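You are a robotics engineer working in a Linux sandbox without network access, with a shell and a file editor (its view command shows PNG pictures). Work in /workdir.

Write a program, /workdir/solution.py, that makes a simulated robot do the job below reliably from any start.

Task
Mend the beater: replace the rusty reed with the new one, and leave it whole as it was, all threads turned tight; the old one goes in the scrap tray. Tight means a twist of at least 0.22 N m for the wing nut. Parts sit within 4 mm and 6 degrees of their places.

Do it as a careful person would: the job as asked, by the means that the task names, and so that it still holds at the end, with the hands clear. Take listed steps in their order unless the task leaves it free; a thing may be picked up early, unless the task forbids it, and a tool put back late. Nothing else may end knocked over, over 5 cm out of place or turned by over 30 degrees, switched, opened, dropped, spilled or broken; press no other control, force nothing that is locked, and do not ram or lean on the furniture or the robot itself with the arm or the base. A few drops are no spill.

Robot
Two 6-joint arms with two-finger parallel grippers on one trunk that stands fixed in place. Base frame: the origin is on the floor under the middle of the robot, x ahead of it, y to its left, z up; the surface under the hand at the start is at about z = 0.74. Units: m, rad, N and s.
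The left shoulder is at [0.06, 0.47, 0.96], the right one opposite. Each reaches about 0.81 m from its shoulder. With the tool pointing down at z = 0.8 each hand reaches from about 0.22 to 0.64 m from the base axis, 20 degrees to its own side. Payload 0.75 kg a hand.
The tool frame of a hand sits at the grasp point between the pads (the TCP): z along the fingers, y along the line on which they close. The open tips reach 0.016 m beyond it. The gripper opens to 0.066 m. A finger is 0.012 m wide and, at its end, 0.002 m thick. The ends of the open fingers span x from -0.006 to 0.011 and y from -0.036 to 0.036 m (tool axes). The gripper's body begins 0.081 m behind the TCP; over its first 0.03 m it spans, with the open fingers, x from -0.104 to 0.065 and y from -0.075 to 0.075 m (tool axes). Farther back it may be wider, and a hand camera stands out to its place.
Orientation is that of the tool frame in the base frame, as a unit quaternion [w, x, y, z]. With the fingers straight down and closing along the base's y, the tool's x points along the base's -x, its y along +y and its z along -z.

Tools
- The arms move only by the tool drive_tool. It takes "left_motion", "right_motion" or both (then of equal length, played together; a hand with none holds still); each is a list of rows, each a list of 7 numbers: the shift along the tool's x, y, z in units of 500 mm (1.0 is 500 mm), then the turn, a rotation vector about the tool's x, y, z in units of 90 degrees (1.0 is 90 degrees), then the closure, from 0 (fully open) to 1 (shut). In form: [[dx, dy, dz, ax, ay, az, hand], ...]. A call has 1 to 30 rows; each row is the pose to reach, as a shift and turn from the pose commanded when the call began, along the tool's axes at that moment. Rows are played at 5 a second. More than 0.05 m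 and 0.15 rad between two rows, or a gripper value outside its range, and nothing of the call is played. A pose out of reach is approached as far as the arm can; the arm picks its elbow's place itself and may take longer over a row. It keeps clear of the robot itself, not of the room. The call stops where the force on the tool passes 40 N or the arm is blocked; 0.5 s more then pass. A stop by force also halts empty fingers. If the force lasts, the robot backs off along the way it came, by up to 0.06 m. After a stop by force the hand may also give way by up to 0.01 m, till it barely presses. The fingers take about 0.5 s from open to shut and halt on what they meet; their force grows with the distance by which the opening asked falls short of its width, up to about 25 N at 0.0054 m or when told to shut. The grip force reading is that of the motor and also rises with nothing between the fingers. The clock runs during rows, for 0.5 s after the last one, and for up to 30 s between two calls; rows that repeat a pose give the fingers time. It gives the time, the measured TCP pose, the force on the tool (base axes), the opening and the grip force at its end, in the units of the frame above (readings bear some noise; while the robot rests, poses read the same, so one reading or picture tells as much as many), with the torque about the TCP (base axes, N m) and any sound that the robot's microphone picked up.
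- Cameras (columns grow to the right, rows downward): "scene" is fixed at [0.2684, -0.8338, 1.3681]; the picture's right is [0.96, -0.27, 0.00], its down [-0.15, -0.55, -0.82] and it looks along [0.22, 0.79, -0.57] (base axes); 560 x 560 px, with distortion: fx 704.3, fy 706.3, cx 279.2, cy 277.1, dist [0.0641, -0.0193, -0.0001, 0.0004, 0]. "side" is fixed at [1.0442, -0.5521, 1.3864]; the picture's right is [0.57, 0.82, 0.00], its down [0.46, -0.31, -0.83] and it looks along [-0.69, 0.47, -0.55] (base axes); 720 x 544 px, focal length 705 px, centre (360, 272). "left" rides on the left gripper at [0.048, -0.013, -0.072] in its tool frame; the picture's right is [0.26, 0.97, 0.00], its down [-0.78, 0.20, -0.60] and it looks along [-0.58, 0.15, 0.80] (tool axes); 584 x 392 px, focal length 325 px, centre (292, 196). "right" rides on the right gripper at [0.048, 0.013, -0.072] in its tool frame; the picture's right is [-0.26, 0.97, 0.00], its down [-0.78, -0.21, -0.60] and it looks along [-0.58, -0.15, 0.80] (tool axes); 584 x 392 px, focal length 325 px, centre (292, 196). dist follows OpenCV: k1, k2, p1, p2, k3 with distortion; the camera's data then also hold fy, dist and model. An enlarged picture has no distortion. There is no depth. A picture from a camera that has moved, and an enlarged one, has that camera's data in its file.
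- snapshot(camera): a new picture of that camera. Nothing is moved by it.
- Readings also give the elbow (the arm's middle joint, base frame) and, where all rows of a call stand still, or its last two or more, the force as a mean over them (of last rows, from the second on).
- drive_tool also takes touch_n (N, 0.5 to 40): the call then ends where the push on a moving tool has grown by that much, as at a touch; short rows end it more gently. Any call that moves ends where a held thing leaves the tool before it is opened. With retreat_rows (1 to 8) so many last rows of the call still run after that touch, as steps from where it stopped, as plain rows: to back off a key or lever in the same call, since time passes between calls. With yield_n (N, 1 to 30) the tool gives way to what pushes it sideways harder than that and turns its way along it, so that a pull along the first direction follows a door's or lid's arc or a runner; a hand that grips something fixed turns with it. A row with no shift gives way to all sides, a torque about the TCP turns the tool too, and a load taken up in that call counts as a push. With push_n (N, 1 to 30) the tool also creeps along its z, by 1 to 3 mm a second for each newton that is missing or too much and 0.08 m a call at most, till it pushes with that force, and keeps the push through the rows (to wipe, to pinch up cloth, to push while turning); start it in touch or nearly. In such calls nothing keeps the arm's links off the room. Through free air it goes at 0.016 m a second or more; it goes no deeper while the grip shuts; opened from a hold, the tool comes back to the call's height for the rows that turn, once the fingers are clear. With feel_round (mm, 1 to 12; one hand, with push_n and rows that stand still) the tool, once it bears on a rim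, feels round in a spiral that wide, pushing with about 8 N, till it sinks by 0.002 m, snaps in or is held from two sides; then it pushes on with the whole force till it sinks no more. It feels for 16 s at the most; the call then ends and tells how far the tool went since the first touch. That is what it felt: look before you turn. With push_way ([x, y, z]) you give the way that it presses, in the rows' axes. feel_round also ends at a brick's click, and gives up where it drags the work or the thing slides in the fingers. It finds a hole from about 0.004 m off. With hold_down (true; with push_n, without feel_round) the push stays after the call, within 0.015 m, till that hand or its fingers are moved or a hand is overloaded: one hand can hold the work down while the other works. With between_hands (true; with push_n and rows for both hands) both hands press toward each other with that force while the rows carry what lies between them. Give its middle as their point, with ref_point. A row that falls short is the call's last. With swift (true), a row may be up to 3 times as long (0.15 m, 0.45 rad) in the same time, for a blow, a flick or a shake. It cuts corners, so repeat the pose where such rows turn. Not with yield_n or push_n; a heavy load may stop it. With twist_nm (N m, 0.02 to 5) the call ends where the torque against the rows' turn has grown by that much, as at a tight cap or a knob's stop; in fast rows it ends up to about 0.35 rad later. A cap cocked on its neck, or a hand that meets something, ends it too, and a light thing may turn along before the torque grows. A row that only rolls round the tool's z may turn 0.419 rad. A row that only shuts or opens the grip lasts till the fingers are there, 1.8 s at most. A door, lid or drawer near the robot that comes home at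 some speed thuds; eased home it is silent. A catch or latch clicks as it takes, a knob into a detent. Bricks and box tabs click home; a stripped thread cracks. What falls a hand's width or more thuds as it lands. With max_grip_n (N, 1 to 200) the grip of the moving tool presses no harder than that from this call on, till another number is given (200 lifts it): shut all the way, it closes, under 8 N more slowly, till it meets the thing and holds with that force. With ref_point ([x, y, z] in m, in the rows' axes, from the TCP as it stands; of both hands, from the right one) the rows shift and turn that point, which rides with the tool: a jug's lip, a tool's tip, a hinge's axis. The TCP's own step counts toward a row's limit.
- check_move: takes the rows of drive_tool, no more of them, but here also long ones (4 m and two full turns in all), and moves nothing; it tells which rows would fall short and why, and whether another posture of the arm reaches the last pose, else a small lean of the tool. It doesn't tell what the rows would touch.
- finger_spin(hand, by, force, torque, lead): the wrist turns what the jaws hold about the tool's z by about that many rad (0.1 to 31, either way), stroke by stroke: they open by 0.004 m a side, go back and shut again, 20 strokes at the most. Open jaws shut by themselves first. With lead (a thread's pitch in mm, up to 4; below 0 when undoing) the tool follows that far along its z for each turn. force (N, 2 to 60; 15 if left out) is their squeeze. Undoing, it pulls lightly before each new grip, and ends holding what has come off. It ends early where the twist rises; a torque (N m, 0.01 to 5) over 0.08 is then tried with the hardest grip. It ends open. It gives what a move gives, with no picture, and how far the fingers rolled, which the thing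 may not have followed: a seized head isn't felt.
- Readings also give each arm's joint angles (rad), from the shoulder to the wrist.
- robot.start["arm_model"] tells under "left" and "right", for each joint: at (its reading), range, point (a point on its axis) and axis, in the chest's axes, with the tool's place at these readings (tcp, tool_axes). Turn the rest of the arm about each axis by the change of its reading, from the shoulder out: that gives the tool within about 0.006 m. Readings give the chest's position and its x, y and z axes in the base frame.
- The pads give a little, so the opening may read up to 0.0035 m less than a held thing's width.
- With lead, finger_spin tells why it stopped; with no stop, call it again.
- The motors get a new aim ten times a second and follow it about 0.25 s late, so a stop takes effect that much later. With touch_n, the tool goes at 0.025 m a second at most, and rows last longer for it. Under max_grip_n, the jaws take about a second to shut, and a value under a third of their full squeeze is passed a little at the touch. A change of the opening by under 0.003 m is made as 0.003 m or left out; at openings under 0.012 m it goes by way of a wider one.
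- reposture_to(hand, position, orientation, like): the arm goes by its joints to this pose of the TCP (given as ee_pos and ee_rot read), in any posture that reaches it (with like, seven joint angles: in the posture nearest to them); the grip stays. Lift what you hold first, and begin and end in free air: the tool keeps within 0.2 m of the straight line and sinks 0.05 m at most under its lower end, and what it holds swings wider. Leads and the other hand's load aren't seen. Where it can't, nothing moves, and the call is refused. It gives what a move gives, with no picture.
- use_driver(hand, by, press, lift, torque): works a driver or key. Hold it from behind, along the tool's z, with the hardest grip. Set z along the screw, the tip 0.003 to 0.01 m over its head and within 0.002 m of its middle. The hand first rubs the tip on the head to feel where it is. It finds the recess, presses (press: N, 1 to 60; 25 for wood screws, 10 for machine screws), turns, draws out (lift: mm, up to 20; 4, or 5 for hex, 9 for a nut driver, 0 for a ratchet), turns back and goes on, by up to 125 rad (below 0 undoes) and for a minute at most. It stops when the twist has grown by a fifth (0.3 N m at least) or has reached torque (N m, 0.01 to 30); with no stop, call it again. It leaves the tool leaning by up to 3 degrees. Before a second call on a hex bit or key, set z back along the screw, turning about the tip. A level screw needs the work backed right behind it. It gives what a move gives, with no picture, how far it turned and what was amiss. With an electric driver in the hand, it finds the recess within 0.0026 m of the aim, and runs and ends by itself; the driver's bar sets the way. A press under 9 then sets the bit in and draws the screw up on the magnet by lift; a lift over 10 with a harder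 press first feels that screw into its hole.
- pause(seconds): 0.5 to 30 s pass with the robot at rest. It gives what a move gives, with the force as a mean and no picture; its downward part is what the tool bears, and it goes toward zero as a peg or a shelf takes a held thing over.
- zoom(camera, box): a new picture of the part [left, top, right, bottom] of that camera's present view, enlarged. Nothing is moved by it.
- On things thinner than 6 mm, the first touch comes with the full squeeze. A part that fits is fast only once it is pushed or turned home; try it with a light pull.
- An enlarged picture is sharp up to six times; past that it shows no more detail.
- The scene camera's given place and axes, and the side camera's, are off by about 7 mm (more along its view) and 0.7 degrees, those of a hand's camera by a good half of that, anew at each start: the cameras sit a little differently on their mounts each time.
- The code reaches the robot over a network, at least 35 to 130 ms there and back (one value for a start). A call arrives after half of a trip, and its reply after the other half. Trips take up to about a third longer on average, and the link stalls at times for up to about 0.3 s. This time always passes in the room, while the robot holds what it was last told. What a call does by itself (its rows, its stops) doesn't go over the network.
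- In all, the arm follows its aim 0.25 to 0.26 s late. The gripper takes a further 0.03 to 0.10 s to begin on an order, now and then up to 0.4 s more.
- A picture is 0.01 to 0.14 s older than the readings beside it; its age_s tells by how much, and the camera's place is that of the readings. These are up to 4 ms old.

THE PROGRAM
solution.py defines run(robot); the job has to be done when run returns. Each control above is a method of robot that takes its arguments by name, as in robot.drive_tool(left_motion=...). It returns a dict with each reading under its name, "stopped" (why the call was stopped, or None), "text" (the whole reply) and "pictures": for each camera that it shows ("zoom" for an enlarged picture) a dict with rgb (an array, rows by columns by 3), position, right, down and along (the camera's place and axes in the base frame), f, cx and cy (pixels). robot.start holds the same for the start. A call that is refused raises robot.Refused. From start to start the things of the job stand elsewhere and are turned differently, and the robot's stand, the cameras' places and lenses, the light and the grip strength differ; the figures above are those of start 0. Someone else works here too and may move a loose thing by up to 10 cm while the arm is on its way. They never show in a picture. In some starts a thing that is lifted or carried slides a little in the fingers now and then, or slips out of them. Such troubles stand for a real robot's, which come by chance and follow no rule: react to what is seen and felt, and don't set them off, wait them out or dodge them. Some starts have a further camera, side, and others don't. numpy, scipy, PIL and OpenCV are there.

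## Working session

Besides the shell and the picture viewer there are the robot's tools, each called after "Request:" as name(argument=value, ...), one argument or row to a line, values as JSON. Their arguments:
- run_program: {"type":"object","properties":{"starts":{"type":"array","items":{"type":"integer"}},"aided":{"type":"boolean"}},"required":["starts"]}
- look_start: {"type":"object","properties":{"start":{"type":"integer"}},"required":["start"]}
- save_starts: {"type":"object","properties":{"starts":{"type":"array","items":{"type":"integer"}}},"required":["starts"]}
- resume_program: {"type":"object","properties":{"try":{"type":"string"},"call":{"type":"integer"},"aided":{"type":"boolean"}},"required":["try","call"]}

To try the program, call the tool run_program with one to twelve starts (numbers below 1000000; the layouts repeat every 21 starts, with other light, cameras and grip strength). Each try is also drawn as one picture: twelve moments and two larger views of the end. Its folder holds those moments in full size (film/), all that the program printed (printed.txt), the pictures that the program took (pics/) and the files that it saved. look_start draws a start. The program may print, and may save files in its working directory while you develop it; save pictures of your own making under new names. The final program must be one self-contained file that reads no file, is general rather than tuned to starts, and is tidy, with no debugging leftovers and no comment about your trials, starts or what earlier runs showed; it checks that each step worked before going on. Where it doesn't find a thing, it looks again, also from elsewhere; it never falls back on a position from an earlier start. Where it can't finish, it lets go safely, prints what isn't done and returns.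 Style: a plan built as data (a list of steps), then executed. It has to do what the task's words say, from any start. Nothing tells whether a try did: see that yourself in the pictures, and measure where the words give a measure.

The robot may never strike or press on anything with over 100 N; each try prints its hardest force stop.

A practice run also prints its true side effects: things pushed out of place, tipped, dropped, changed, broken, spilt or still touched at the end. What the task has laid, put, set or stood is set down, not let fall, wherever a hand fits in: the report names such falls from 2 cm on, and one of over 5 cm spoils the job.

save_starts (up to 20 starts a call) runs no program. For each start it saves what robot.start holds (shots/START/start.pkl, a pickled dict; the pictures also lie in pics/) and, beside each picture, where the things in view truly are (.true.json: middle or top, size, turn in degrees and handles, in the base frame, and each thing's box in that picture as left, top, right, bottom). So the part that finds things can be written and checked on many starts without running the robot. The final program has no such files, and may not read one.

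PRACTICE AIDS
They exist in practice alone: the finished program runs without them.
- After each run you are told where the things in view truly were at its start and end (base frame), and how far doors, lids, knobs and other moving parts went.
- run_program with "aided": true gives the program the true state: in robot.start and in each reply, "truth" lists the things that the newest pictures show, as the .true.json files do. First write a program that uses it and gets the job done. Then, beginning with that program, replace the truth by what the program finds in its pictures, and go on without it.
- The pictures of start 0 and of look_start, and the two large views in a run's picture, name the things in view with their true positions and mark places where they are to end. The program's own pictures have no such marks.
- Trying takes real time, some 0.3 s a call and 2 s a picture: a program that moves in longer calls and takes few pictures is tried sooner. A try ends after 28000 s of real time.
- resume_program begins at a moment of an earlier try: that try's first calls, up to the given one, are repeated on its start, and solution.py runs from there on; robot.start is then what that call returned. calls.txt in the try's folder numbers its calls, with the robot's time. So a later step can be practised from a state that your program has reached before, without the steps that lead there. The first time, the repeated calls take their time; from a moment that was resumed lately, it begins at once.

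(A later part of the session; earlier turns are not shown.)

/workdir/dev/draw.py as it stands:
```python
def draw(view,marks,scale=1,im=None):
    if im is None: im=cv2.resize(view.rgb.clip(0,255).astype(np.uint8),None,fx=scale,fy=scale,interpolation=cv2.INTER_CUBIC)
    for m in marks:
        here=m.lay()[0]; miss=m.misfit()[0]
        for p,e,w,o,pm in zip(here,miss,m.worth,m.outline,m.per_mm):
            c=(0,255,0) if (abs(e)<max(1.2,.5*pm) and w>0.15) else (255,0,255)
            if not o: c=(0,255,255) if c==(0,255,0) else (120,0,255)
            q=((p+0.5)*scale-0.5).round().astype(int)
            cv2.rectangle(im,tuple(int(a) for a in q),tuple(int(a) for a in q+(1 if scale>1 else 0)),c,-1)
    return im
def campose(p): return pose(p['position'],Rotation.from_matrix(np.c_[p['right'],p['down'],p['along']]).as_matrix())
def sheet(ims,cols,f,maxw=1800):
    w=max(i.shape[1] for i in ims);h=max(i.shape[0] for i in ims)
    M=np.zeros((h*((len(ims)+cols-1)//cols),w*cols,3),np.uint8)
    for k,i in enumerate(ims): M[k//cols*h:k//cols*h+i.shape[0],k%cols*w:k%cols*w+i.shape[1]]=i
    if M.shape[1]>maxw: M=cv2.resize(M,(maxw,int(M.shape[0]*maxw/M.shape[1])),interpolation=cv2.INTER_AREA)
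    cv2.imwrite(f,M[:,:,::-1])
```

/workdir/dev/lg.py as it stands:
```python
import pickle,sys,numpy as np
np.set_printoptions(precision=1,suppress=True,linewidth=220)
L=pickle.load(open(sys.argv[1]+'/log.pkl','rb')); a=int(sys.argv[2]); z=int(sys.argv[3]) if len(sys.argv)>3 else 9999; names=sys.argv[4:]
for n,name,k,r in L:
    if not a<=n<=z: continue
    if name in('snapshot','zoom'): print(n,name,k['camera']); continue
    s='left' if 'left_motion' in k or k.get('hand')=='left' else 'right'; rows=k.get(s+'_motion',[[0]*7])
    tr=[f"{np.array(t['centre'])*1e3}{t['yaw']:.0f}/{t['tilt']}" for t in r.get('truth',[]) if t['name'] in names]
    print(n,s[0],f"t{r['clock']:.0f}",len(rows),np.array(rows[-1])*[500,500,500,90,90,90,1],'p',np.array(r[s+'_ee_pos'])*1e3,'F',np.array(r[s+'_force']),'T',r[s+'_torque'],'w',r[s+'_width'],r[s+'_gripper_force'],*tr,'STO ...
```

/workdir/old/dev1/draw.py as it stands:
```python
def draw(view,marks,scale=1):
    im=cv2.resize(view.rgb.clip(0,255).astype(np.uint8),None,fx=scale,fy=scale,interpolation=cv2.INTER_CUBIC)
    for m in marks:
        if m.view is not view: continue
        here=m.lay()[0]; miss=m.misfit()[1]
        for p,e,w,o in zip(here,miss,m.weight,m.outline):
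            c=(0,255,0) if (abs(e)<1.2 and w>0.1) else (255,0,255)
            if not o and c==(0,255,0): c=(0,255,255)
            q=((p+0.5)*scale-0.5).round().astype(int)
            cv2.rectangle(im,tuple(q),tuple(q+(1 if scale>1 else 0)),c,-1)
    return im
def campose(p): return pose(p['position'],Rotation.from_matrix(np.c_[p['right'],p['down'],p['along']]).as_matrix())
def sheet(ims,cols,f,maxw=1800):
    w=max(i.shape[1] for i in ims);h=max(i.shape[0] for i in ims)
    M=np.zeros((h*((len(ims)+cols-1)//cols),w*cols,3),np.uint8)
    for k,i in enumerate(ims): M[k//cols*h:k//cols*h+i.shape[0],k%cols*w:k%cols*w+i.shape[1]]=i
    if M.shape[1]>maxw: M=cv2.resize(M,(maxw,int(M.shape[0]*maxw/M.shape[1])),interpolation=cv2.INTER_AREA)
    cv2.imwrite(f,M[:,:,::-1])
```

```bash
cd /workdir; grep '^\[\|shut_on.*beater' runs/021_start14/trace.txt | tail -9; python dev/lg.py runs/021_start14 44 54 'loom beater' | cut -c1-230;  python dev/lg.py runs/021_start14 474 496 'loom beater' | cut -c1-230
```

```text
[9] put the cap back call 249 t 590
[10] screw the right nut on tight call 286 t 664
[11] screw the left nut on tight call 370 t 855
[12] put the beater back in its place call 465 t 1074
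473 shut_on right beater w0.0335
490 shut_on right beater w0.0335
506 shut_on right beater w0.0335
522 shut_on right beater w0.0335
538 shut_on right beater w0.0335
44 r t134 2 [ 0.9 -1.5 -1.6  0.  -0.5 -0.   0.1] p [ 565.  -162.4  875. ] F [-2.1 -0.5  2.1] T [-0.12, 0.1, 0.09] w 0.0581 0.0 [ 560. -155.  813.]-90/0  
45 r t135 2 [-2.9 -2.1 -5.6  0.4  0.3  0.2  0.1] p [ 566.3 -163.9  877. ] F [-10.8  -4.7  -1.9] T [0.09, -0.05, -0.08] w 0.0581 0.1 [ 560. -155.  813.]-90/0  
46 r t136 2 [-2.2  0.8 -0.  -0.2 -0.6 -0.6  0.1] p [ 566.2 -162.1  878.8] F [-11.6  -4.4  -0.7] T [-0.03, -0.17, -0.08] w 0.0581 0.2 [ 560. -155.  813.]-90/0  
47 r t138 4 [0.  0.  0.  0.  0.  0.  0.7] p [ 566.1 -161.5  879.6] F [-11.1  -4.4   0.8] T [0.03, -0.26, -0.16] w 0.0335 32.6 [ 560. -155.  813.]-90/0  
48 r t141 11 [  8.1  54.5 -15.5   1.1  -0.5   0.5   0.7] p [ 516.3 -179.2  879. ] F [16.4  7.6 -6.1] T [-0.13, -0.02, 0.06] w 0.0335 32.8 [ 511. -173.  813.]-91/0  
49 r t148 30 [-22.4 161.3  28.9  -0.1   0.8   2.3   0.7] p [ 356.5 -133.8  877.1] F [10.7  6.9 -9. ] T [-0.15, 0.11, 0.09] w 0.0335 33.0 [ 351. -128.  813.]-91/0  
50 r t149 2 [ 4.6 -3.   0.3  0.3  0.5  0.6  0.7] p [ 356.3 -133.8  877.1] F [ 9.8  8.8 -7. ] T [-0.27, 0.12, 0.16] w 0.0335 33.3 [ 350. -128.  813.]-91/0  
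51 r t150 3 [0.  0.  0.  0.  0.  0.  0.1] p [ 357.  -133.4  882. ] F [ 4.2  3.4 -4.4] T [0.08, -0.06, -0.08] w 0.0575 0.0 [ 351. -128.  813.]-91/0  
52 r t152 7 [-33.6   6.2 -59.3   0.2  -0.8  -0.7   0.1] p [ 355.1 -133.1  946.9] F [ 0.3  0.6 -4.9] T [0.11, -0.11, -0.08] w 0.0575 0.0 [ 351. -128.  813.]-91/0  
53 snapshot right
54 r t157 16 [ 95.7  -3.4 -87.9  20.6  19.2  87.5   0.1] p [ 347.  -256.7  980.2] F [ 2.5  0.8 -4.7] T [0.17, -0.08, -0.06] w 0.0575 0.1 [ 351. -128.  813.]-91/0  
474 r t1091 20 [   6.3 -109.6  -20.4   -0.    -1.2   -2.3    0.7] p [ 448.9 -157.   875.9] F [-13.   -3.5   0.9] T [0.17, 0.04, -0.11] w 0.0338 32.8 [ 441. -151.  815.]-91/3  
475 r t1096 21 [ -22.9 -100.8    0.3   -0.6    0.1   -2.6    0.7] p [ 550.8 -142.4  876.7] F [-21.2  -7.5   1. ] T [0.26, 0.26, -0.05] w 0.0338 32.9 [ 543. -137.  815.]-89/4  
476 r t1097 2 [-12.2  16.1  13.3  -1.6   0.6   0.1   0.7] p [ 550.6 -142.5  876.6] F [-16.9 -10.7   6.5] T [0.17, -0.03, 0.14] w 0.0338 32.6 [ 543. -137.  815.]-89/4  
477 r t1098 3 [0.  0.  0.  0.  0.  0.  0.1] p [ 551.9 -142.7  873.1] F [ 0.2 -1.   2.9] T [-0.01, 0.17, 0.11] w 0.0578 0.0 [ 539. -137.  813.]-89/0  
478 r t1100 7 [-28.4   6.1 -71.    1.5  -0.4  -0.6   0.1] p [ 550.4 -142.7  926.6] F [ 0.5  0.5 -4.8] T [0.17, -0.18, -0.04] w 0.0578 0.1 [ 539. -137.  813.]-89/0  
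479 snapshot right
480 l t1103 3 [0.  0.  0.  0.  0.  0.  0.2] p [ 288.3  376.8 1099.6] F [ 2.5 -2.1  2.1] T [0.12, 0.09, 0.01] w 0.0559 0.1 [ 539. -137.  813.]-89/0  
481 r t1104 3 [0.  0.  0.  0.  0.  0.  0.2] p [ 550.7 -142.3  928.8] F [ 2.4  1.4 -3.6] T [0.12, -0.15, 0.0] w 0.0578 0.1 [ 539. -137.  813.]-89/0  
482 r t1106 8 [-10.5  22.1 -56.3  -0.5   0.4  -0.5   0.2] p [ 536.  -150.6  990.2] F [18.4  9.4  2.7] T [0.1, -0.19, -0.04] w 0.0578 0.1 [ 539. -137.  813.]-89/0  
483 r t1108 3 [ 5.1 -7.2 53.3 -1.  -0.4 -2.3  0.2] p [ 537.4 -138.6  953.8] F [-10.   -5.9  -1.4] T [0.02, -0.21, -0.06] w 0.0578 0.1 [ 539. -137.  813.]-89/0  
484 snapshot right
485 r t1110 5 [ 23.6 -11.5  48.1   0.6  -0.5   2.    0.1] p [ 543.9 -139.7  899. ] F [4.9 1.5 3.2] T [-0.13, 0.12, 0.05] w 0.0578 0.1 [ 539. -137.  813.]-89/0  
486 snapshot right
487 r t1112 5 [10.7 -1.2 20.8  0.3  0.3  0.4  0.1] p [ 543.8 -141.1  879.2] F [2.7 0.4 3.1] T [-0.1, 0.17, 0.03] w 0.0578 0.1 [ 539. -137.  813.]-89/0  
488 snapshot right
489 r t1113 2 [ 1.4  1.1  3.  -0.2 -0.   0.3  0.1] p [ 543.  -141.7  875.3] F [2.3 1.3 2.6] T [-0.16, 0.13, 0.12] w 0.0578 0.2 [ 539. -137.  813.]-89/0  
490 r t1114 4 [0.  0.  0.  0.  0.  0.  0.7] p [ 543.1 -141.8  874.9] F [-3.7 -1.9  4.1] T [-0.23, -0.01, 0.07] w 0.0335 33.0 [ 539. -137.  813.]-89/0  
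491 r t1116 4 [  4.3 -12.2 -10.    0.4  -0.3   0.    0.7] p [ 544.8 -141.5  875.7] F [-6.5  0.2 -0.2] T [-0.2, 0.09, -0.09] w 0.0335 33.3 [ 540. -137.  814.]-89/1  
492 r t1118 6 [  8.5 -11.6  -4.3   0.3   0.2   0.    0.7] p [ 552.2 -145.1  876.3] F [-17.   -5.1  -1.9] T [0.08, 0.11, -0.04] w 0.0335 33.2 [ 546. -141.  814.]-88/1  
493 r t1119 2 [-12.8  11.9   8.4  -1.3   0.1  -1.    0.7] p [ 552.1 -145.3  876.2] F [-4.6 -3.7  4.3] T [0.17, 0.28, 0.11] w 0.0335 33.3 [ 546. -141.  814.]-88/1  
494 r t1120 3 [0.  0.  0.  0.  0.  0.  0.1] p [ 552.7 -146.2  876. ] F [-10.   -4.9   0.1] T [0.01, 0.18, 0.02] w 0.0575 0.1 [ 545. -141.  813.]-88/0  
495 r t1122 7 [-20.5   7.3 -55.6  -0.4   0.5  -0.5   0.1] p [ 551.7 -148.3  929.6] F [-10.9  -5.8  -2.8] T [0.15, -0.11, -0.07] w 0.0575 0.1 [ 545. -141.  813.]-88/0  
496 snapshot right
```

```bash
cd /workdir; wc -l src/*.py; cat build.py; cat src/i_job.py
```

```text
   90 src/a_geom.py
  103 src/b_shapes.py
   99 src/c_belief.py
  287 src/d_vision.py
  278 src/e_arm.py
  171 src/f_bench.py
  134 src/g_moves.py
  190 src/h_plans.py
  554 src/i_job.py
   42 src/z_run.py
 1948 total
import sys,glob,base64,re,os
src=''.join(open(f).read() for f in sorted(glob.glob('/workdir/src/*.py')))
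if len(sys.argv)>1:
    src+=open('/workdir/dev/harness.py').read()+open('/workdir/dev/draw.py').read()
    if len(sys.argv)>2:
        src+='STATE=%r\n'%base64.b64encode(open(sys.argv[2],'rb').read()).decode()
        src+='N0=%s\n'%re.findall(r'_(\d+)\.pkl',sys.argv[2])[0]
    else: src+='STATE=None\nN0=0\n'
    src+='LAST=%s\n'%os.environ.get('LAST','99')
    src+=open('/workdir/dev/'+sys.argv[1]).read()
open('/workdir/solution.py','w').write(src); compile(src,'s','exec'); print(len(src.splitlines()),'lines')


# ---------------------------------------------------------------- the job

INF = np.inf
PITCH = 0.001
SNUG, ENOUGH, TIGHT = 0.13, 0.3, 0.36       # N m as read, with up to 0.06 of the wrist's own friction
MOVED, NUDGED = doubts(22, yaw=7), doubts(5, yaw=2)
SLID = np.array([6 * MM, 0.3 * MM, 9 * MM, 0.4 * DEG, 6 * DEG, 0.5 * DEG])      # in the tool's axes
TIPPED = np.array([4 * MM, 0.7 * MM, 6 * MM, 2 * DEG, 10 * DEG, 3 * DEG])


class Job(Planner):
    """The steps. Each can be begun again after trouble, and goes on from what is then known."""

    def __init__(self, robot):
        super().__init__(robot)
        self.home, self.astray, self.origins, self.troubles = None, [], {}, 0

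    # ---- looking

    def survey(self):
        """Find the beater, and learn from views of it how each arm and camera truly stand."""
        middle = flat(0.46, 0, TABLE_HEIGHT, 0)
        for arm in self.arms:
            arm.synchronise()
        if not self.search(self.lenses[self.scene], self.frame, middle, 0.4):
            self.find(self.frame, middle, 0.4)
        self.keep_out = [(NEIGHBOURS, pose(self.frame.pose[:3, 3]))]
        for arm in sorted(self.arms, key=lambda arm: -abs(arm.pose[1, 3])):
            self.rest(arm)
        for arm in self.arms:
            shown = 0
            for heading, slope, distance in ((-80, 35, 0.36), (-20, 40, 0.36), (-150, 25, 0.32), (90, 12, 0.32)):
                points = corners([self.frame, self.cap])[np.r_[:32, -8:0]]
                if self.go_to_look(arm, points, heading * DEG * arm.sign, slope * DEG, distance):
                    view = self.view(arm.camera)
                    self.see(view, arm.fingers)
                    if self.see_again(view, self.frame, MOVED, need=0.86):
                        self.mat.add(view)
                        shown += 1
            self.rest(arm)
            if shown < 2:
                raise Trouble(f"the {arm.name} hand's camera does not show the beater")
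        view = self.view(self.scene)
        if self.see(view, self.group(self.frame)):
            self.mat.add(view)

    def locate(self, thing, aside):
        """Find a thing that stands beside the beater, and have a hand's camera confirm it."""
        if not thing.found:
            self.find(thing, self.frame.pose @ flat(0, aside, 0, 90 * DEG), 0.3)
        arm = self.left if thing.pose[1, 3] > 0 else self.right
        points, shown = corners(self.group(thing)), 0
        for heading in (-90 * arm.sign, 0):
            if self.go_to_look(arm, points, heading * DEG, 30 * DEG, 0.32):
                view = self.view(arm.camera)
                shown += self.see_again(view, thing, MOVED)
                self.mat.add(view)
        self.rest(arm)
        if not shown:
            self.mark_found(thing, False)
            raise Trouble(f"the {thing.name} is not where it seemed to be")

    def see_from_aside(self, arm, thing):
        """Have a hand look at a thing that the other's camera does not show; None if it cannot."""
        if not self.go_to_look(arm, corners(self.group(thing)), -50 * DEG * arm.sign, 40 * DEG, 0.3):
            return None
        view = self.view(arm.camera)
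        shown = self.see_again(view, thing, MOVED) if in_view(view, self.group(thing)) else None
        self.rest(arm)
        return shown

    def confirm(self, camera, thing, points=None):
        """Look at a thing that stands; it is trouble if it, or what bears it, has gone or been moved."""
        base = self.base_of(thing)
        was, view = base.pose, self.view(camera, points)
        shown = self.see_again(view, base, MOVED)
        if thing not in self.group(base):
            self.see(view, [thing])
        if not shown:
            hidden = not in_view(view, self.group(base))
            shown = self.see_from_aside(self.other(camera.parent), base)
            if not (hidden if shown is None else shown):
                self.astray.append(base)
                raise Trouble(f"the {base.name} is not where it was")
        if norm(gap(was, base.pose) * (1, 1, 1, 0.1, 0.1, 0.1)) > 0.012:
            raise Trouble(f"the {base.name} has been moved")

    def see_load(self, arm, view):
        """See how the load lies in the hand; the fingers' opening changes where it slides between them."""
        doubt = TIPPED if arm.load.shape is NUT else SLID
        if abs(arm.width - arm.held_width) > 0.0007:
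            arm.load.loosen(0.6 * doubt, FINGER_TIP)
            arm.held_width = arm.width
        return self.see_again(view, arm.load, doubt, FINGER_TIP)

    def is_askew(self, part):
        """Whether a held nut has tipped or ridden up between the fingers."""
        return part.shape is NUT and part.parent in self.arms and (
            tilt_of(DOWN @ part.value) > 8 * DEG or part.value[2, 3] < 0.012)

    # ---- taking and leaving

    def reach_for(self, arm, thing, grasp):
        """Bring the open hand round a thing, looking on the way."""
        self.rest(self.other(arm))
        self.travel(arm, arm.hoisted(thing.pose @ grasp, 0.08))
        arm.opening = self.handling(thing).opening
        self.confirm(arm.camera, thing)
        self.check(arm, arm.line(raised(thing.pose @ grasp, 0.024), speed=0.07))
        self.confirm(arm.camera, thing)
        self.check(arm, arm.line(thing.pose @ grasp, speed=0.03))
        self.confirm(arm.camera, thing)
        self.check(arm, arm.settle(thing.pose @ grasp, [FINGER_TIP], 1.3, 1.6, 1.5, 5))

    def shut_on(self, arm, thing):
        """Grip a thing and take it over."""
        width = self.handling(thing).width
        arm.grip(max(width - 0.012, 0), 4)
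        if not -0.007 < arm.width - width < 0.002:
            raise Trouble(f"the {arm.name} hand did not get hold of the {thing.name}")
        self.origins[thing] = thing.parent, thing.value
        thing.hang_on(arm)
        thing.loosen(np.r_[0.3 * MM, 1 * MM, 0.3 * MM, 0.7 * DEG, 0.7 * DEG, 0.7 * DEG], FINGER_TIP)
        arm.load, arm.held_width = thing, arm.width

    def lift_out(self, arm, thing, grasp):
        """Take a thing out of its seat or off the mat, and see how it lies in the hand."""
        base = self.base_of(thing)
        self.reach_for(arm, thing, grasp)
        way = self.ways_out(thing, thing.pose)
        self.shut_on(arm, thing)
        self.raise_load(arm, way, base)

    def raise_load(self, arm, way, base):
        thing = arm.load
        self.check(arm, arm.line(*[place @ inv(way[0]) @ arm.pose for place in way[1:]], speed=0.03))
        thing.loosen(doubts(0.7, 0.7, 1.5, 1.5), FINGER_TIP)
        if thing.shape is not NUT:                    # the fingers hold a flat thing square, midway between them
            normal = thing.value[:3, 0] * np.sign(thing.value[1, 0])
            square = nudged(thing.value, np.r_[-thing.value[1, 3] * Y, np.cross(normal, Y)])
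            thing.pin(square, np.array([INF, 0.8 * MM, INF, 0.8 * DEG, INF, 0.8 * DEG]))
        view = self.view(arm.camera)
        self.see_load(arm, view)
        if base is not thing:
            base.loosen(doubts(1, yaw=0.4))
            if not self.see(view, self.group(base)) and thing.shape is NUT:
                self.confirm(arm.camera, base)

    def let_go(self, arm, parent):
        """Open the hand; the thing then stands level on the table or in the frame."""
        thing, arm.load = arm.load, None
        arm.grip(self.handling(thing).opening, 3)
        del self.origins[thing]
        thing.hang_on(parent)
        thing.loosen(doubts(1.5, 10, 5, 1.5))
        height = self.seat(thing)[2, 3] if parent is self.frame else 0
        thing.pin(flat(*thing.value[:2, 3], height, yaw_of(thing.value)), doubts(INF, 0, 0, INF))

    def withdraw(self, arm):
        self.check(arm, arm.line(raised(arm.pose, 0.025), arm.hoisted(arm.pose, 0.06), speed=0.06))

    def lay(self, arm, place):
        """Set the load down on the mat."""
        thing = arm.load

        def tool(height):
            target = raised(place, height) @ inv(thing.value)
            return raised(target, max(place[2, 3] + height + 0.001 - at(target, FINGER_TIP)[2], 0))

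        self.travel(arm, tool(0.03))
        self.see_load(arm, self.view(arm.camera))
        self.check(arm, arm.line(tool(0.006), speed=0.04))
        self.check(arm, arm.line(tool(-0.0015), speed=0.015, free=False))
        self.let_go(arm, self.table)
        self.withdraw(arm)
        self.confirm(arm.camera, thing)

    def lay_aside(self, part, reserved=()):
        choice = self.spot(part, reserved=reserved)
        if choice is None:
            raise Trouble(f"there is no free place for the {part.name}")
        self.lay(choice[1], choice[3])

    # ---- the beater as a whole

    def slide(self, place):
        """Take the beater by its cap and slide it over the mat to a place; it is too heavy to be lifted."""
        choice = self.slide_choice(place)
        if choice is None:
            raise Trouble("there is no free way for the beater")
        _, arm, grasp, via = choice
        self.reach_for(arm, self.frame, grasp)
        self.home = self.frame.pose if self.home is None else self.home
        self.shut_on(arm, self.frame)
        grasp = inv(self.frame.value)
        for stop in (via, place):
            for _ in range(4):
                if not arm.line(raised(stop @ grasp, 0.003), speed=0.03, free=False):
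                    break
        arm.line(raised(arm.pose, gap(arm.pose, place @ grasp)[2]), free=False)
        self.let_go(arm, self.table)
        self.frame.loosen(doubts(3, yaw=1.5))
        self.withdraw(arm)
        self.confirm(arm.camera, self.frame)
        if norm(gap(self.frame.pose, place) * (1, 1, 0, 0, 0, 0.15)) > 0.02:
            raise Trouble("the beater did not get to its place")

    def fetch_beater(self):
        self.mat.add_under(self.frame)
        place = self.work_place()
        if place is not None:
            self.slide(place)

    def return_beater(self):
        if self.home is not None:
            self.slide(self.home)

    # ---- the nuts

    @staticmethod
    def turning_grasps(nut):
        """The hand keeps the height at which it holds the free nut, wherever that is on its thread."""
        return [raised(grasp, max(THREAD_TOP - 0.001 - nut.value[2, 3], 0)) for grasp, _ in FOR_NUT.grasps]

    def reach_to_turn(self, nut, way):
        """Bring a hand round a nut on its stud so that the wrist can roll this way; gives the arm."""
        choice = self.choose(nut, self.ways_out(nut, raised(nut.pose, 0.004)))
        if choice is None:
            raise Trouble(f"no arm reaches the {nut.name}")
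        arm = choice[1]
        self.reach_for(arm, nut, min(self.turning_grasps(nut), key=lambda g: abs(way * arm.solve(nut.pose @ g)[5] + 0.5)))
        return arm

    def stroke(self, arm, nut, angle, pace=0.4, wait=3, **options):
        """Grip the nut and turn it; gives why the robot stopped, if it did."""
        start = arm.joints[5]
        stopped = arm.drive([arm.aim] * wait + arm.rolled(angle, pace), FOR_NUT.width - 0.009, **options)
        angle = arm.joints[5] - start
        height = max(nut.value[2, 3] - angle / (2 * np.pi) * PITCH, NUT_SEAT - 0.3 * PITCH)
        nut.value = raised(nut.value, height - nut.value[2, 3]) @ turned(-Z * angle)
        return stopped

    def half_turn(self, arm, nut, way, pace=0.4, **options):
        stopped = self.stroke(arm, nut, way * min(np.pi, 2.0 - way * arm.joints[5]), pace, **options)
        if arm.width < FOR_NUT.width - 0.006:
            raise Trouble(f"the fingers slipped off the {nut.name}")
        return stopped

    def wind_back(self, arm, way):
        """Open the hand and roll it back to the nut's other wings."""
        back = np.pi * (way * arm.joints[5] > np.pi - 2.8)
        self.check(arm, arm.drive([arm.aim] * 2 + arm.rolled(-way * back), FOR_NUT.opening))

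    def recentre(self, arm, nut):
        """Look at the nut between the open fingers and set the hand on it again."""
        self.frame.loosen(doubts(1, yaw=0.3))
        nut.loosen(doubts(0, 0.1, 0, 4))
        self.confirm(arm.camera, nut)
        grasp = min(self.turning_grasps(nut), key=lambda g: norm(gap(arm.pose, nut.pose @ g)))
        self.check(arm, arm.settle(nut.pose @ grasp, [FINGER_TIP], 1.2, 1.5, 2, 4))

    def unscrew(self, side):
        nut = self.nuts[side]
        if nut.parent is self.frame:
            arm = self.reach_to_turn(nut, -1)
            for count in itertools.count(1):
                self.check(arm, self.half_turn(arm, nut, -1))
                if nut.value[2, 3] > THREAD_TOP + 0.7 * PITCH:
                    break
                self.wind_back(arm, -1)
                if count % 3 == 1:
                    self.recentre(arm, nut)
            way = self.ways_out(nut, nut.pose)
            self.shut_on(arm, nut)
            self.raise_load(arm, way, self.frame)
        if nut.parent in self.arms:
            cap_choice = self.spot(self.cap, list(self.nuts.values()))
            self.lay_aside(nut, [(FOR_CAP.space, cap_choice[3])] if cap_choice else [])

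    # ---- the cap and the reeds

    def remove_cap(self):
        choice = self.spot(self.cap)
        if choice is None:
            raise Trouble("there is no free place for the cap")
        _, arm, grasp, place = choice
        if self.cap.parent is self.frame:
            self.lift_out(arm, self.cap, grasp)
        self.lay(arm, place)
        self.old_reed.loosen(doubts(0.7, 0, 0.7, 0.2))

    def scrap_reed(self):
        reed = self.old_reed
        for _ in range(2):
            choice = self.scrap_place()
            if choice is None:
                raise Trouble("no arm can take the rusty reed to the tray")
            _, arm, grasp, place, path = choice
            if reed.parent is not arm:
                self.lift_out(arm, reed, grasp)
        self.travel(arm, raised(place, 0.04) @ inv(reed.value))
        was = self.tray.pose
        self.confirm(arm.camera, self.tray)
        onto = self.tray.pose @ inv(was)
        self.check(arm, arm.line(raised(onto @ place, 0.008) @ inv(reed.value), speed=0.04))
        self.check(arm, arm.line(onto @ place @ inv(reed.value), speed=0.015, free=False))
        path = [onto @ stop @ inv(reed.value) for stop in path]
        arm.drive([arm.aim] * 6, np.linspace(0.018, FULL_OPENING, 6))
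        arm.load = None
        reed.hang_on(self.tray)
        reed.found = False
        self.check(arm, arm.line(*path, speed=0.03, free=False))
        self.withdraw(arm)
        self.view(arm.camera)

    # ---- fitting

    def post_watcher(self, arm, seat, points):
        """The cameras that watch the load go to its seat: its own hand's, and the other's from the side."""
        other, room = self.other(arm), arm.body(arm.solve(self.frame.pose @ seat @ inv(arm.load.value)))
        heading = yaw_of(self.frame.pose) - (35, 15, 50)[self.troubles % 3] * DEG * other.sign
        posted = self.go_to_look(other, points, heading, 60 * DEG, 0.24, room, 30)
        other.loosen(np.r_[np.zeros(6), 3 * SLACK, np.zeros(6)])
        return [arm.camera] + [other.camera] * posted

    def watch(self, arm, cameras, points):
        """See how the load lies to the frame; either may have been nudged."""
        thing = arm.load
        self.frame.loosen(doubts(0.5, yaw=0.2))
        thing.loosen(doubts(0.2, 0.3, 0.3, 0.3), FINGER_TIP)
        frame_shown = load_shown = False
        for camera in cameras:
            view = self.view(camera, None if camera is arm.camera or thing is self.new_reed else points)
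            shown = self.see_again(view, self.frame, NUDGED, need=0.78)
            frame_shown |= shown
            load_shown |= (shown or camera is arm.camera) and self.see_load(arm, view)
        if not frame_shown:
            self.astray.append(self.frame)
        if not (frame_shown and load_shown):
            raise Trouble(f"the {(thing if frame_shown else self.frame).name} does not show")
        if self.is_askew(thing):
            raise Trouble(f"the {thing.name} sits askew in the fingers")

    def misfit(self, thing, goal, keys):
        """By how much a thing's key points miss their places at a goal on the frame."""
        return at(inv(self.frame.pose) @ thing.pose, keys) - at(goal, keys)

    def round_keys(self, place, keys):
        """Points a little above and below the key points of a part at a place on the frame."""
        return at(self.frame.pose @ place, np.concatenate([keys + Z * 0.025, keys - Z * 0.04]))

    def align(self, arm, goal, keys, cameras, across, free):
        """Look and correct until the load's key points are within so many mm of a goal on the frame."""
        thing, points = arm.load, self.round_keys(goal, keys)
        for attempt in range(4):
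            self.watch(arm, cameras, points)
            miss = self.misfit(thing, goal, keys) / MM
            if np.hypot(*miss.T[:2]).max() < across * (1.4 + 0.15 * attempt) and np.abs(miss[:, 2]).max() < 2:
                if attempt or not free:
                    break
            target, held = self.frame.pose @ goal @ inv(thing.value), at(thing.value, keys)
            if free:
                self.check(arm, arm.approach(target, held, 1.3 * across, 1.6))
            elif np.abs(miss).max() < 8:
                self.check(arm, arm.settle(target, held, across, 2.0, 1.5, 4))
            else:
                raise Trouble(f"the {thing.name} has caught on the frame")

    def enter(self, arm, seat, keys, cameras, entry, across, free):
        """Bring the load through an opening that begins so high above its seat and leaves so many mm to spare."""
        thing = arm.load

        def tool(goal):
            return self.frame.pose @ goal @ inv(thing.value)

        for attempt in range(7):
            mouth = pose(turn(Z * 2.4 * attempt) @ X * 0.35 * MM * np.sqrt(max(attempt - 1, 0))) @ raised(seat, entry)
            self.check(arm, arm.line(tool(raised(mouth, 0.005)), speed=0.025))
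            self.align(arm, raised(mouth, 0.003), keys, cameras, across, free)
            if free:
                self.check(arm, arm.approach(tool(mouth), at(thing.value, keys), across, 1.1, 6))
            depth = self.misfit(thing, mouth, keys)[:, 2].mean() + min(entry + 0.001, 0.007)
            self.check(arm, arm.line(raised(arm.pose, -depth), speed=0.012, free=False))
            self.watch(arm, cameras, self.round_keys(mouth, keys))
            if self.misfit(thing, mouth, keys)[:, 2].max() < -0.003:
                return
        raise Trouble(f"the {thing.name} does not go in")

    def fit(self, arm, seat, keys, entries):
        """Put the load into its seat through each of its entries, let go, and see that it sits there."""
        thing = arm.load
        self.travel(arm, self.ways_out(thing, self.frame.pose @ seat)[-1] @ inv(thing.value))
        for number, (entry, across) in enumerate(entries):
            points = self.round_keys(raised(seat, entry), keys)
            cameras = self.post_watcher(arm, seat, points)
            if number == 0:
                thing.loosen(0.4 * SLID, FINGER_TIP)
                self.watch(arm, cameras, np.r_[points, corners([thing])])
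                way = self.ways_out(thing, self.frame.pose @ seat)[1:]
                self.check(arm, arm.line(*[place @ inv(thing.value) for place in reversed(way)], speed=0.04))
            self.enter(arm, seat, keys, cameras, entry, across, number == 0)
        self.check(arm, arm.line(self.frame.pose @ raised(seat, -0.001) @ inv(thing.value), speed=0.02, free=False))
        self.let_go(arm, self.frame)
        self.withdraw(arm)
        thing.loosen(doubts(0.5, 3, 1.5, 0.3))
        for camera in reversed(cameras):
            self.confirm(camera, thing, None if camera is arm.camera or thing is self.new_reed else self.round_keys(seat, keys))
        if not self.is_seated(thing):
            raise Trouble(f"the {thing.name} does not sit in its place")

    def is_seated(self, part):
        """Whether a part is in its place on the frame; a nut, anywhere on its thread."""
        if part.parent is not self.frame:
            return False
        if part.shape is NUT:
            step = gap(self.seat(part), part.value)
            return norm(step[:2]) < 0.003 and step[2] < 0.003
        ends = at(part.value, (0.114 * Y, -0.114 * Y)) - self.seat(part)[:3, 3]
        return np.all(np.abs(ends[:, 0]) < 0.0035) and np.all(np.abs(ends[:, 2]) < 0.003)

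    def take_for_frame(self, part):
        """Pick a part up so that it can be put on the frame; gives the arm and the seat."""
        if self.is_askew(part) or (part.parent in self.arms and part is not self.new_reed and not self.seat_for(part)):
            self.lay_aside(part)
        for _ in range(2):
            choice = self.seat_for(part)
            if choice is None:
                raise Trouble(f"no arm can take the {part.name} to the frame")
            _, arm, grasp, seat = choice
            if part.parent is not arm:
                self.lift_out(arm, part, grasp)
        return arm, seat

    def fit_reed(self):
        if not self.is_seated(self.new_reed):
            keys = np.array([0.114 * Y, -0.114 * Y])
            self.fit(*self.take_for_frame(self.new_reed), keys, [(0.081, 0.9), (0.0125, 1.6)])

    def fit_cap(self):
        if not self.is_seated(self.cap):
            self.fit(*self.take_for_frame(self.cap), np.array([STUD_SPAN * Y, -STUD_SPAN * Y]), [(0.036, 0.8)])

    def screw_on(self, side):
        nut = self.nuts[side]
        if not self.is_seated(nut):
            self.cap.loosen(doubts(0.8, 0.2, 0.1, 0.2))
            self.fit(*self.take_for_frame(nut), np.zeros((1, 3)), [(STUD_TOP - THREAD_TOP, 0.5)])
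            nut.pin(flat(*self.seat(nut)[:3, 3], yaw_of(nut.value)), doubts(0.1, 0.1, 0.2, INF))
        arm = self.reach_to_turn(nut, 1)
        for count in range(1, 20):
            near = nut.value[2, 3] < NUT_SEAT + 1.2 * PITCH
            stopped = self.half_turn(arm, nut, 1, 0.125 if near else 0.4, twist_nm=SNUG if near else 1.5 * SNUG)
            if (stopped or arm.twist > SNUG) and self.tighten(arm, nut):
                break
            self.wind_back(arm, 1)
            if count % 3 == 1 or stopped:
                self.recentre(arm, nut)
        else:
            raise Trouble(f"the {nut.name} does not get tight")
        self.stroke(arm, nut, -0.04, wait=0)
        arm.grip(FOR_NUT.opening, 3)
        self.withdraw(arm)
        nut.loosen(doubts(0, 2, 0, 8))
        self.confirm(arm.camera, nut)
        if nut.value[2, 3] > NUT_SEAT + 0.0025:
            raise Trouble(f"the {nut.name} is not down on the cap")

    def tighten(self, arm, nut):
        """Turn the nut on in small steps, reading the twist after each; gives whether it got tight."""
        twists = [0.0]
        while min(twists[-2:]) < ENOUGH or twists[-1] < TIGHT:
            if arm.joints[5] > 2.8 or (len(twists) > 4 and max(twists) < SNUG):
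                return False
            if self.stroke(arm, nut, 0.06, 0.03, wait=0) or arm.width < FOR_NUT.width - 0.006:
                if max(twists) < ENOUGH:
                    raise Trouble(f"the fingers slipped off the {nut.name}")
                break
            twists.append(arm.twist)
        return True

    # ---- trouble

    def back_off(self, arm):
        """Take a hand up and away from whatever it was at; a load that it has lost is to be looked for."""
        thing = arm.load
        if thing is self.frame:
            self.let_go(arm, self.table)
            self.astray.append(thing)
        elif thing and arm.width < arm.held_width - 0.004:
            arm.load = None
            thing.hang_on(self.table)
            self.astray.append(thing)
        if not arm.load:
            if arm.opening < arm.width + 0.001:
                arm.grip(min(max(arm.width + 0.025, 0.04), 0.056), 3)
            if arm.pose[2, 3] < TABLE_HEIGHT + 0.2:
                self.withdraw(arm)
            return
        seat = self.frame.pose @ self.seat(thing)
        low = seat if norm(gap(thing.pose, seat)[:2]) < 0.02 else flat(*thing.pose[:2, 3], TABLE_HEIGHT + 0.01, 0)
        rise = self.ways_out(thing, low)[1][2, 3] - thing.pose[2, 3]
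        if rise > 0:
            self.check(arm, arm.line(raised(arm.pose, rise), speed=0.03))

    def shows_at(self, thing, parent, value):
        """Whether a part that has gone astray is at this place."""
        before = self.belief.state(), thing.parent
        thing.place(value, doubts(2, 2, 2, 20 if thing.shape is NUT else 2), parent)
        self.mark_found(thing, True)
        arm = min(self.arms, key=lambda arm: norm(arm.shoulder - thing.pose[:3, 3]) + bool(arm.load))
        points = corners([thing])
        for heading in (-40, -90):
            if self.go_to_look(arm, points, heading * DEG * arm.sign, 50 * DEG, 0.3):
                view = self.view(arm.camera, points)
                if parent is not self.table:
                    self.see_again(view, parent, NUDGED)
                if self.see(view, [thing], need=0.75):
                    return True
        thing.parent = before[1]
        self.belief.restore(before[0])
        self.mark_found(thing, False)
        return False

    def recover(self):
        """Get the hands clear, and find what is not where it was."""
        self.troubles += 1
        for arm in self.arms:
            self.back_off(arm)
        while self.astray:
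            thing = self.astray[0]
            near = flat(*thing.pose[:2, 3], TABLE_HEIGHT, yaw_of(thing.pose))
            parent, value = self.origins.get(thing, (self.table, None))
            if parent is self.table or not self.shows_at(thing, parent, value):
                self.mark_found(thing, False)
                self.find(thing, near)
            self.astray = [other for other in self.astray if other is not thing]

    def clear_hands(self):
        for arm in self.arms:
            self.rest(arm)

    def put_down(self, arm):
        """Leave the work: what the hand holds is laid aside or, where that cannot be, lowered till it bears."""
        with contextlib.suppress(Trouble):
            self.back_off(arm)
            if arm.load:
                self.lay_aside(arm.load)
        if arm.load:
            arm.line(raised(arm.pose, self.table.pose[2, 3] - corners([arm.load])[:, 2].min()), free=False, touch_n=12)
            self.let_go(arm, self.table)
            self.withdraw(arm)
        self.rest(arm)
```

```bash
cd /workdir; cat src/a_geom.py src/b_shapes.py src/c_belief.py
```

```text
import contextlib
import functools
import itertools

import cv2
import numpy as np
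from scipy.linalg import block_diag
from scipy.spatial import ConvexHull
from scipy.spatial.transform import Rotation

MM = 1e-3
DEG = np.pi / 180
X, Y, Z = np.eye(3)


class Trouble(Exception):
    """A step did not work."""


# ---------------------------------------------------------------- poses

def turn(vector):
    return cv2.Rodrigues(np.array(vector, float))[0]


def turn_of(matrix):
    return Rotation.from_matrix(matrix[:3, :3]).as_rotvec()


def pose(place=(0, 0, 0), axes=None):
    result = np.eye(4)
    result[:3, 3] = place
    if axes is not None:
        result[:3, :3] = axes
    return result


def turned(vector):
    return pose(axes=turn(vector))


def flat(x, y, z, yaw):
    return pose((x, y, z), turn(Z * yaw))


def inv(p):
    return pose(-p[:3, :3].T @ p[:3, 3], p[:3, :3].T)


def at(p, points):
    return np.asarray(points, float) @ p[:3, :3].T + p[:3, 3]


def nudged(p, step):
    """The pose shifted by step[:3] and turned about its own origin by step[3:] (outer axes)."""
    return pose(p[:3, 3] + step[:3], turn(step[3:]) @ p[:3, :3])


def gap(a, b):
    """The step that takes pose a to pose b."""
    return np.r_[b[:3, 3] - a[:3, 3], turn_of(b[:3, :3] @ a[:3, :3].T)]


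def raised(p, height):
    return pose(Z * height) @ p


def yaw_of(p):
    return np.arctan2(p[1, 0], p[0, 0])


def tilt_of(p):
    return np.arccos(np.clip(p[2, 2], -1, 1))


def wrapped(angle, period=2 * np.pi):
    return (angle + period / 2) % period - period / 2


def norm(v):
    return float(np.linalg.norm(v))


def unit(v):
    return v / np.maximum(np.linalg.norm(v, axis=-1, keepdims=True), 1e-12)


def doubts(across=0.0, up=0.0, tilt=0.0, yaw=0.0):
    """Standard deviations of a pose, from mm and degrees."""
    return np.array([across * MM, across * MM, up * MM, tilt * DEG, tilt * DEG, yaw * DEG])


# ---------------------------------------------------------------- shapes

class Part:
    """A convex piece: its planes, dots along its edges and, if it has a colour to be known by, those edges."""

    def __init__(self, corners, colour=None, rounding=0.0):
        self.corners = np.asarray(corners, float) * MM
        self.colour, self.rounding = colour, rounding * MM
        hull = ConvexHull(self.corners)
        self.planes = np.unique(hull.equations.round(6), axis=0)
        edges = []
        for i, others in enumerate(hull.neighbors):
            for j in others:
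                n1, n2 = hull.equations[i, :3], hull.equations[j, :3]
                if i < j and n1 @ n2 < 0.999:
                    a, b = set(hull.simplices[i]) & set(hull.simplices[j])
                    edges.append([self.corners[a], self.corners[b], n1, n2])
        self.edges = np.reshape(edges if colour else [], (-1, 4, 3))
        dots = np.concatenate([np.linspace(a, b, min(int(norm(b - a) / 0.018), 20) + 2) for a, b, _, _ in edges])
        self.dots = dots[np.unique((dots / 0.004).round(), axis=0, return_index=True)[1]]


class Solids:
    """Shapes at their poses, gathered to measure the room round them."""

    def __init__(self, solids):
        parts = [(part, where, back) for shape, where in solids for back in [inv(where)] for part in shape]
        self.planes = np.concatenate([part.planes @ back for part, _, back in parts])
        self.firsts = np.cumsum([0] + [len(part.planes) for part, _, _ in parts[:-1]])
        self.dots = np.concatenate([at(where, part.dots) for part, where, _ in parts])
        self.low, self.high = self.dots.min(axis=0) - 0.04, self.dots.max(axis=0) + 0.04

    def distance(self, points):
        heights = self.planes[:, :3] @ points.T + self.planes[:, 3:]
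        return np.maximum.reduceat(heights, self.firsts).min(initial=0.04)

    def room(self, other):
        """At least so far apart are the two; below zero they overlap."""
        return min(a.distance(b.dots[np.all((b.dots > a.low) & (b.dots < a.high), axis=1)])
                   for a, b in ((self, other), (other, self)))


def box(xs, ys, zs, colour=None, rounding=0.0):
    """A box from its spans in mm; a single number stands for plus and minus that much."""
    spans = [(-s, s) if np.isscalar(s) else s for s in (xs, ys, zs)]
    return Part(list(itertools.product(*spans)), colour, rounding)


def rod(y, *rings):
    """A round piece of metal, from the radius and the height of each of its rings."""
    angles = np.linspace(0, 2 * np.pi, 20, endpoint=False)
    return Part([(radius * np.cos(a), y + radius * np.sin(a), z) for a in angles for radius, z in rings], "metal")


def bar(low, high, colour):
    """One of a reed's two long bars, with its chamfers."""
    outline = [(6, low + 2), (6, high - 2), (4, high), (4, low)]
    return Part([(s * x, y, z) for x, z in outline for s in (-1, 1) for y in (-114, 114)], colour)


def reed_shape(colour):
    return [bar(0, 14, colour), bar(76, 90, colour), box(2, 112, (14, 76))]


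def wing(side):
    outline = [(6, 3), (11.7, 3), (20, 11.5), (20, 18.1), (17.3, 20.9), (12.1, 20.9), (6, 11.7)]
    return Part([(x, side * y, z) for y, z in outline for x in (-1.9, 1.9)], "metal", 0.4)


def leaflet(foot, ys):
    return Part([(foot + x, y, z) for x, z in ((0, 0), (195, 275), (350, 275), (350, 0)) for y in ys])


def finger(side):
    """A finger in the tool's frame, with the hand shut."""
    def blade(*sections):
        return [(x, side * y, z) for xs, ys, z in sections for x in xs for y in ys]
    tip, middle = ((-1.4, 8.6), (-0.4, 1.1), 15.4), ((-15.2, 16.4), (3.2, 18.9), -25)
    return [Part(blade(tip, middle), "dark"), Part(blade(middle, ((-24, 26), (3, 27), -42), ((-24, 26), (3, 27), -70)))]


# The things of the job have their origin under their middle, y along their length and z up.
FRAME = [box(45, 150.2, (0, 16.3), "wood", 1.8),
         box(17, 116, (16, 42.5), "wood", 0.6),
         box(17, (116, 142), (16, 111), "wood", 0.8),
         box(17, (-142, -116), (16, 111), "wood", 0.8),
         *(rod(y, (3, 111), (3, 145.3), (2.1, 147)) for y in (129, -129))]
CAP = [box(17, 146, (0, 24), "wood", 0.5)]
NUT = [rod(0, (7.3, 0), (7.3, 11)), wing(1), wing(-1)]
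BLOCK = [box(28, 70, (0, 10), "wood", 1), box(18.5, 70, (10, 28), "wood", 0.6)]
TRAY = [box(62.5, 135, (0, 25), "grey", 1)]

PALM = [box(25, 76, (-100, -72)), box(45, 38, (-215, -81)), box((-105, 66), 26, (-150, -81)),
        box((30, 68), 34, (-100, -62))]
LINKS = {1: [box((-35, 85), 45, (0, 335))], 2: [box(35, 40, (-30, 325))]}

# Room that the arms leave alone, from the table's top: the table and the robot's own stand, and,
# from where the beater is found, the leaflets that lean back behind it and the other work beyond the tray.
FURNITURE = [box((100, 1200), 1000, (-100, 0)), box((-250, 175), 620, (0, 97)), box((-250, -70), 70, (0, 800))]
NEIGHBOURS = [leaflet(105, (-400, 175)), leaflet(180, (175, 900)),
              box((-100, 300), (437, 900), (0, 140)), box((-260, 300), (415, 900), (0, 25))]


# ---------------------------------------------------------------- what is known, and how well

class Belief:
    """One Gaussian over the errors of all poses: arms, cameras and things."""

    def __init__(self):
        self.things, self.cov = [], np.zeros((0, 0))

    def add(self, thing, doubt):
        thing.slot = slice(len(self.cov), len(self.cov) + len(doubt))
        self.cov = block_diag(self.cov, np.diag(np.square(doubt)))
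        self.things.append(thing)

    def state(self):
        return [thing.value for thing in self.things], self.cov.copy()

    def restore(self, state, step=None):
        """Go back to an earlier state, and on from it by a step."""
        for thing, value in zip(self.things, state[0]):
            thing.value = value if step is None else thing.stepped(value, step[thing.slot])
        self.cov = state[1].copy()

    def measure(self, rates, change, doubt):
        """Take in that what changes with the errors at these rates has to change by so much."""
        gain = self.cov @ rates.T @ np.linalg.inv(rates @ self.cov @ rates.T + np.diag(np.square(doubt) + 1e-14))
        self.restore((self.state()[0], self.cov - gain @ rates @ self.cov), gain @ change)


class Thing:
    """A shape at an uncertain pose (its value) on the parent that carries it."""

    def __init__(self, belief, name, shape=(), parent=None, value=np.eye(4), doubt=np.zeros(6)):
        self.belief, self.name, self.shape, self.parent, self.value = belief, name, shape, parent, value
        self.found = True
        belief.add(self, doubt)

    stepped = staticmethod(nudged)

    @property
    def pose(self):
        return self.parent.pose @ self.value if self.parent else self.value

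    def own_rates(self):
        axes = self.parent.pose[:3, :3] if self.parent else np.eye(3)
        return np.block([[axes, np.cross(self.pose[:3, 3], axes.T).T], [0 * axes, axes]])

    def rates(self):
        """How it shifts (taken at the base's origin) and turns with each error."""
        rates = self.parent.rates() if self.parent else np.zeros((6, len(self.belief.cov)))
        rates[:, self.slot] = self.own_rates()
        return rates

    def rates_from(self, other):
        """The same as seen from another thing, with the shift taken at its own origin."""
        rates = self.rates() - other.rates()
        rates[:3] -= np.cross(self.pose[:3, 3], rates[3:].T).T
        return rates

    def spread_from(self, other):
        rates = self.rates_from(other)
        return np.sqrt(np.abs(np.diag(rates @ self.belief.cov @ rates.T)))

    def hang_on(self, parent):
        """From now on it rides with this parent."""
        rates, value = self.rates(), inv(parent.pose) @ self.pose
        self.parent, self.value = parent, value
        change = np.eye(len(self.belief.cov))
        change[self.slot] = np.linalg.solve(self.own_rates(), rates - parent.rates())
        self.belief.cov = change @ self.belief.cov @ change.T

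    def loosen(self, doubt, pivot=None):
        """It may have shifted and turned by so much, about its origin or a point of its parent."""
        root = np.diag(doubt)
        if pivot is not None:
            root[:3] += np.cross(root[3:].T, self.value[:3, 3] - pivot).T
        self.belief.cov[self.slot, self.slot] += root @ root.T

    def loosen_along_z(self, doubt):
        shift = np.r_[self.value[:3, 2] * doubt, 0, 0, 0]
        self.belief.cov[self.slot, self.slot] += np.outer(shift, shift)

    def place(self, value, doubt, parent=None):
        """Forget where it was: it is now at this pose on its parent."""
        self.parent, self.value = parent or self.parent, value
        self.belief.cov[self.slot] = self.belief.cov[:, self.slot] = 0
        self.loosen(doubt)

    def pin(self, value, doubt):
        """Take it as measured that it is at this pose on its parent; inf leaves a direction open."""
        known = np.isfinite(doubt)
        self.belief.measure(np.eye(len(self.belief.cov))[self.slot][known], gap(self.value, value)[known], doubt[known])

    def solids(self):
        return [(self.shape, self.pose)] if self.shape and self.found else []

    def rides_on(self, other):
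        return self is other or bool(self.parent and self.parent.rides_on(other))
```

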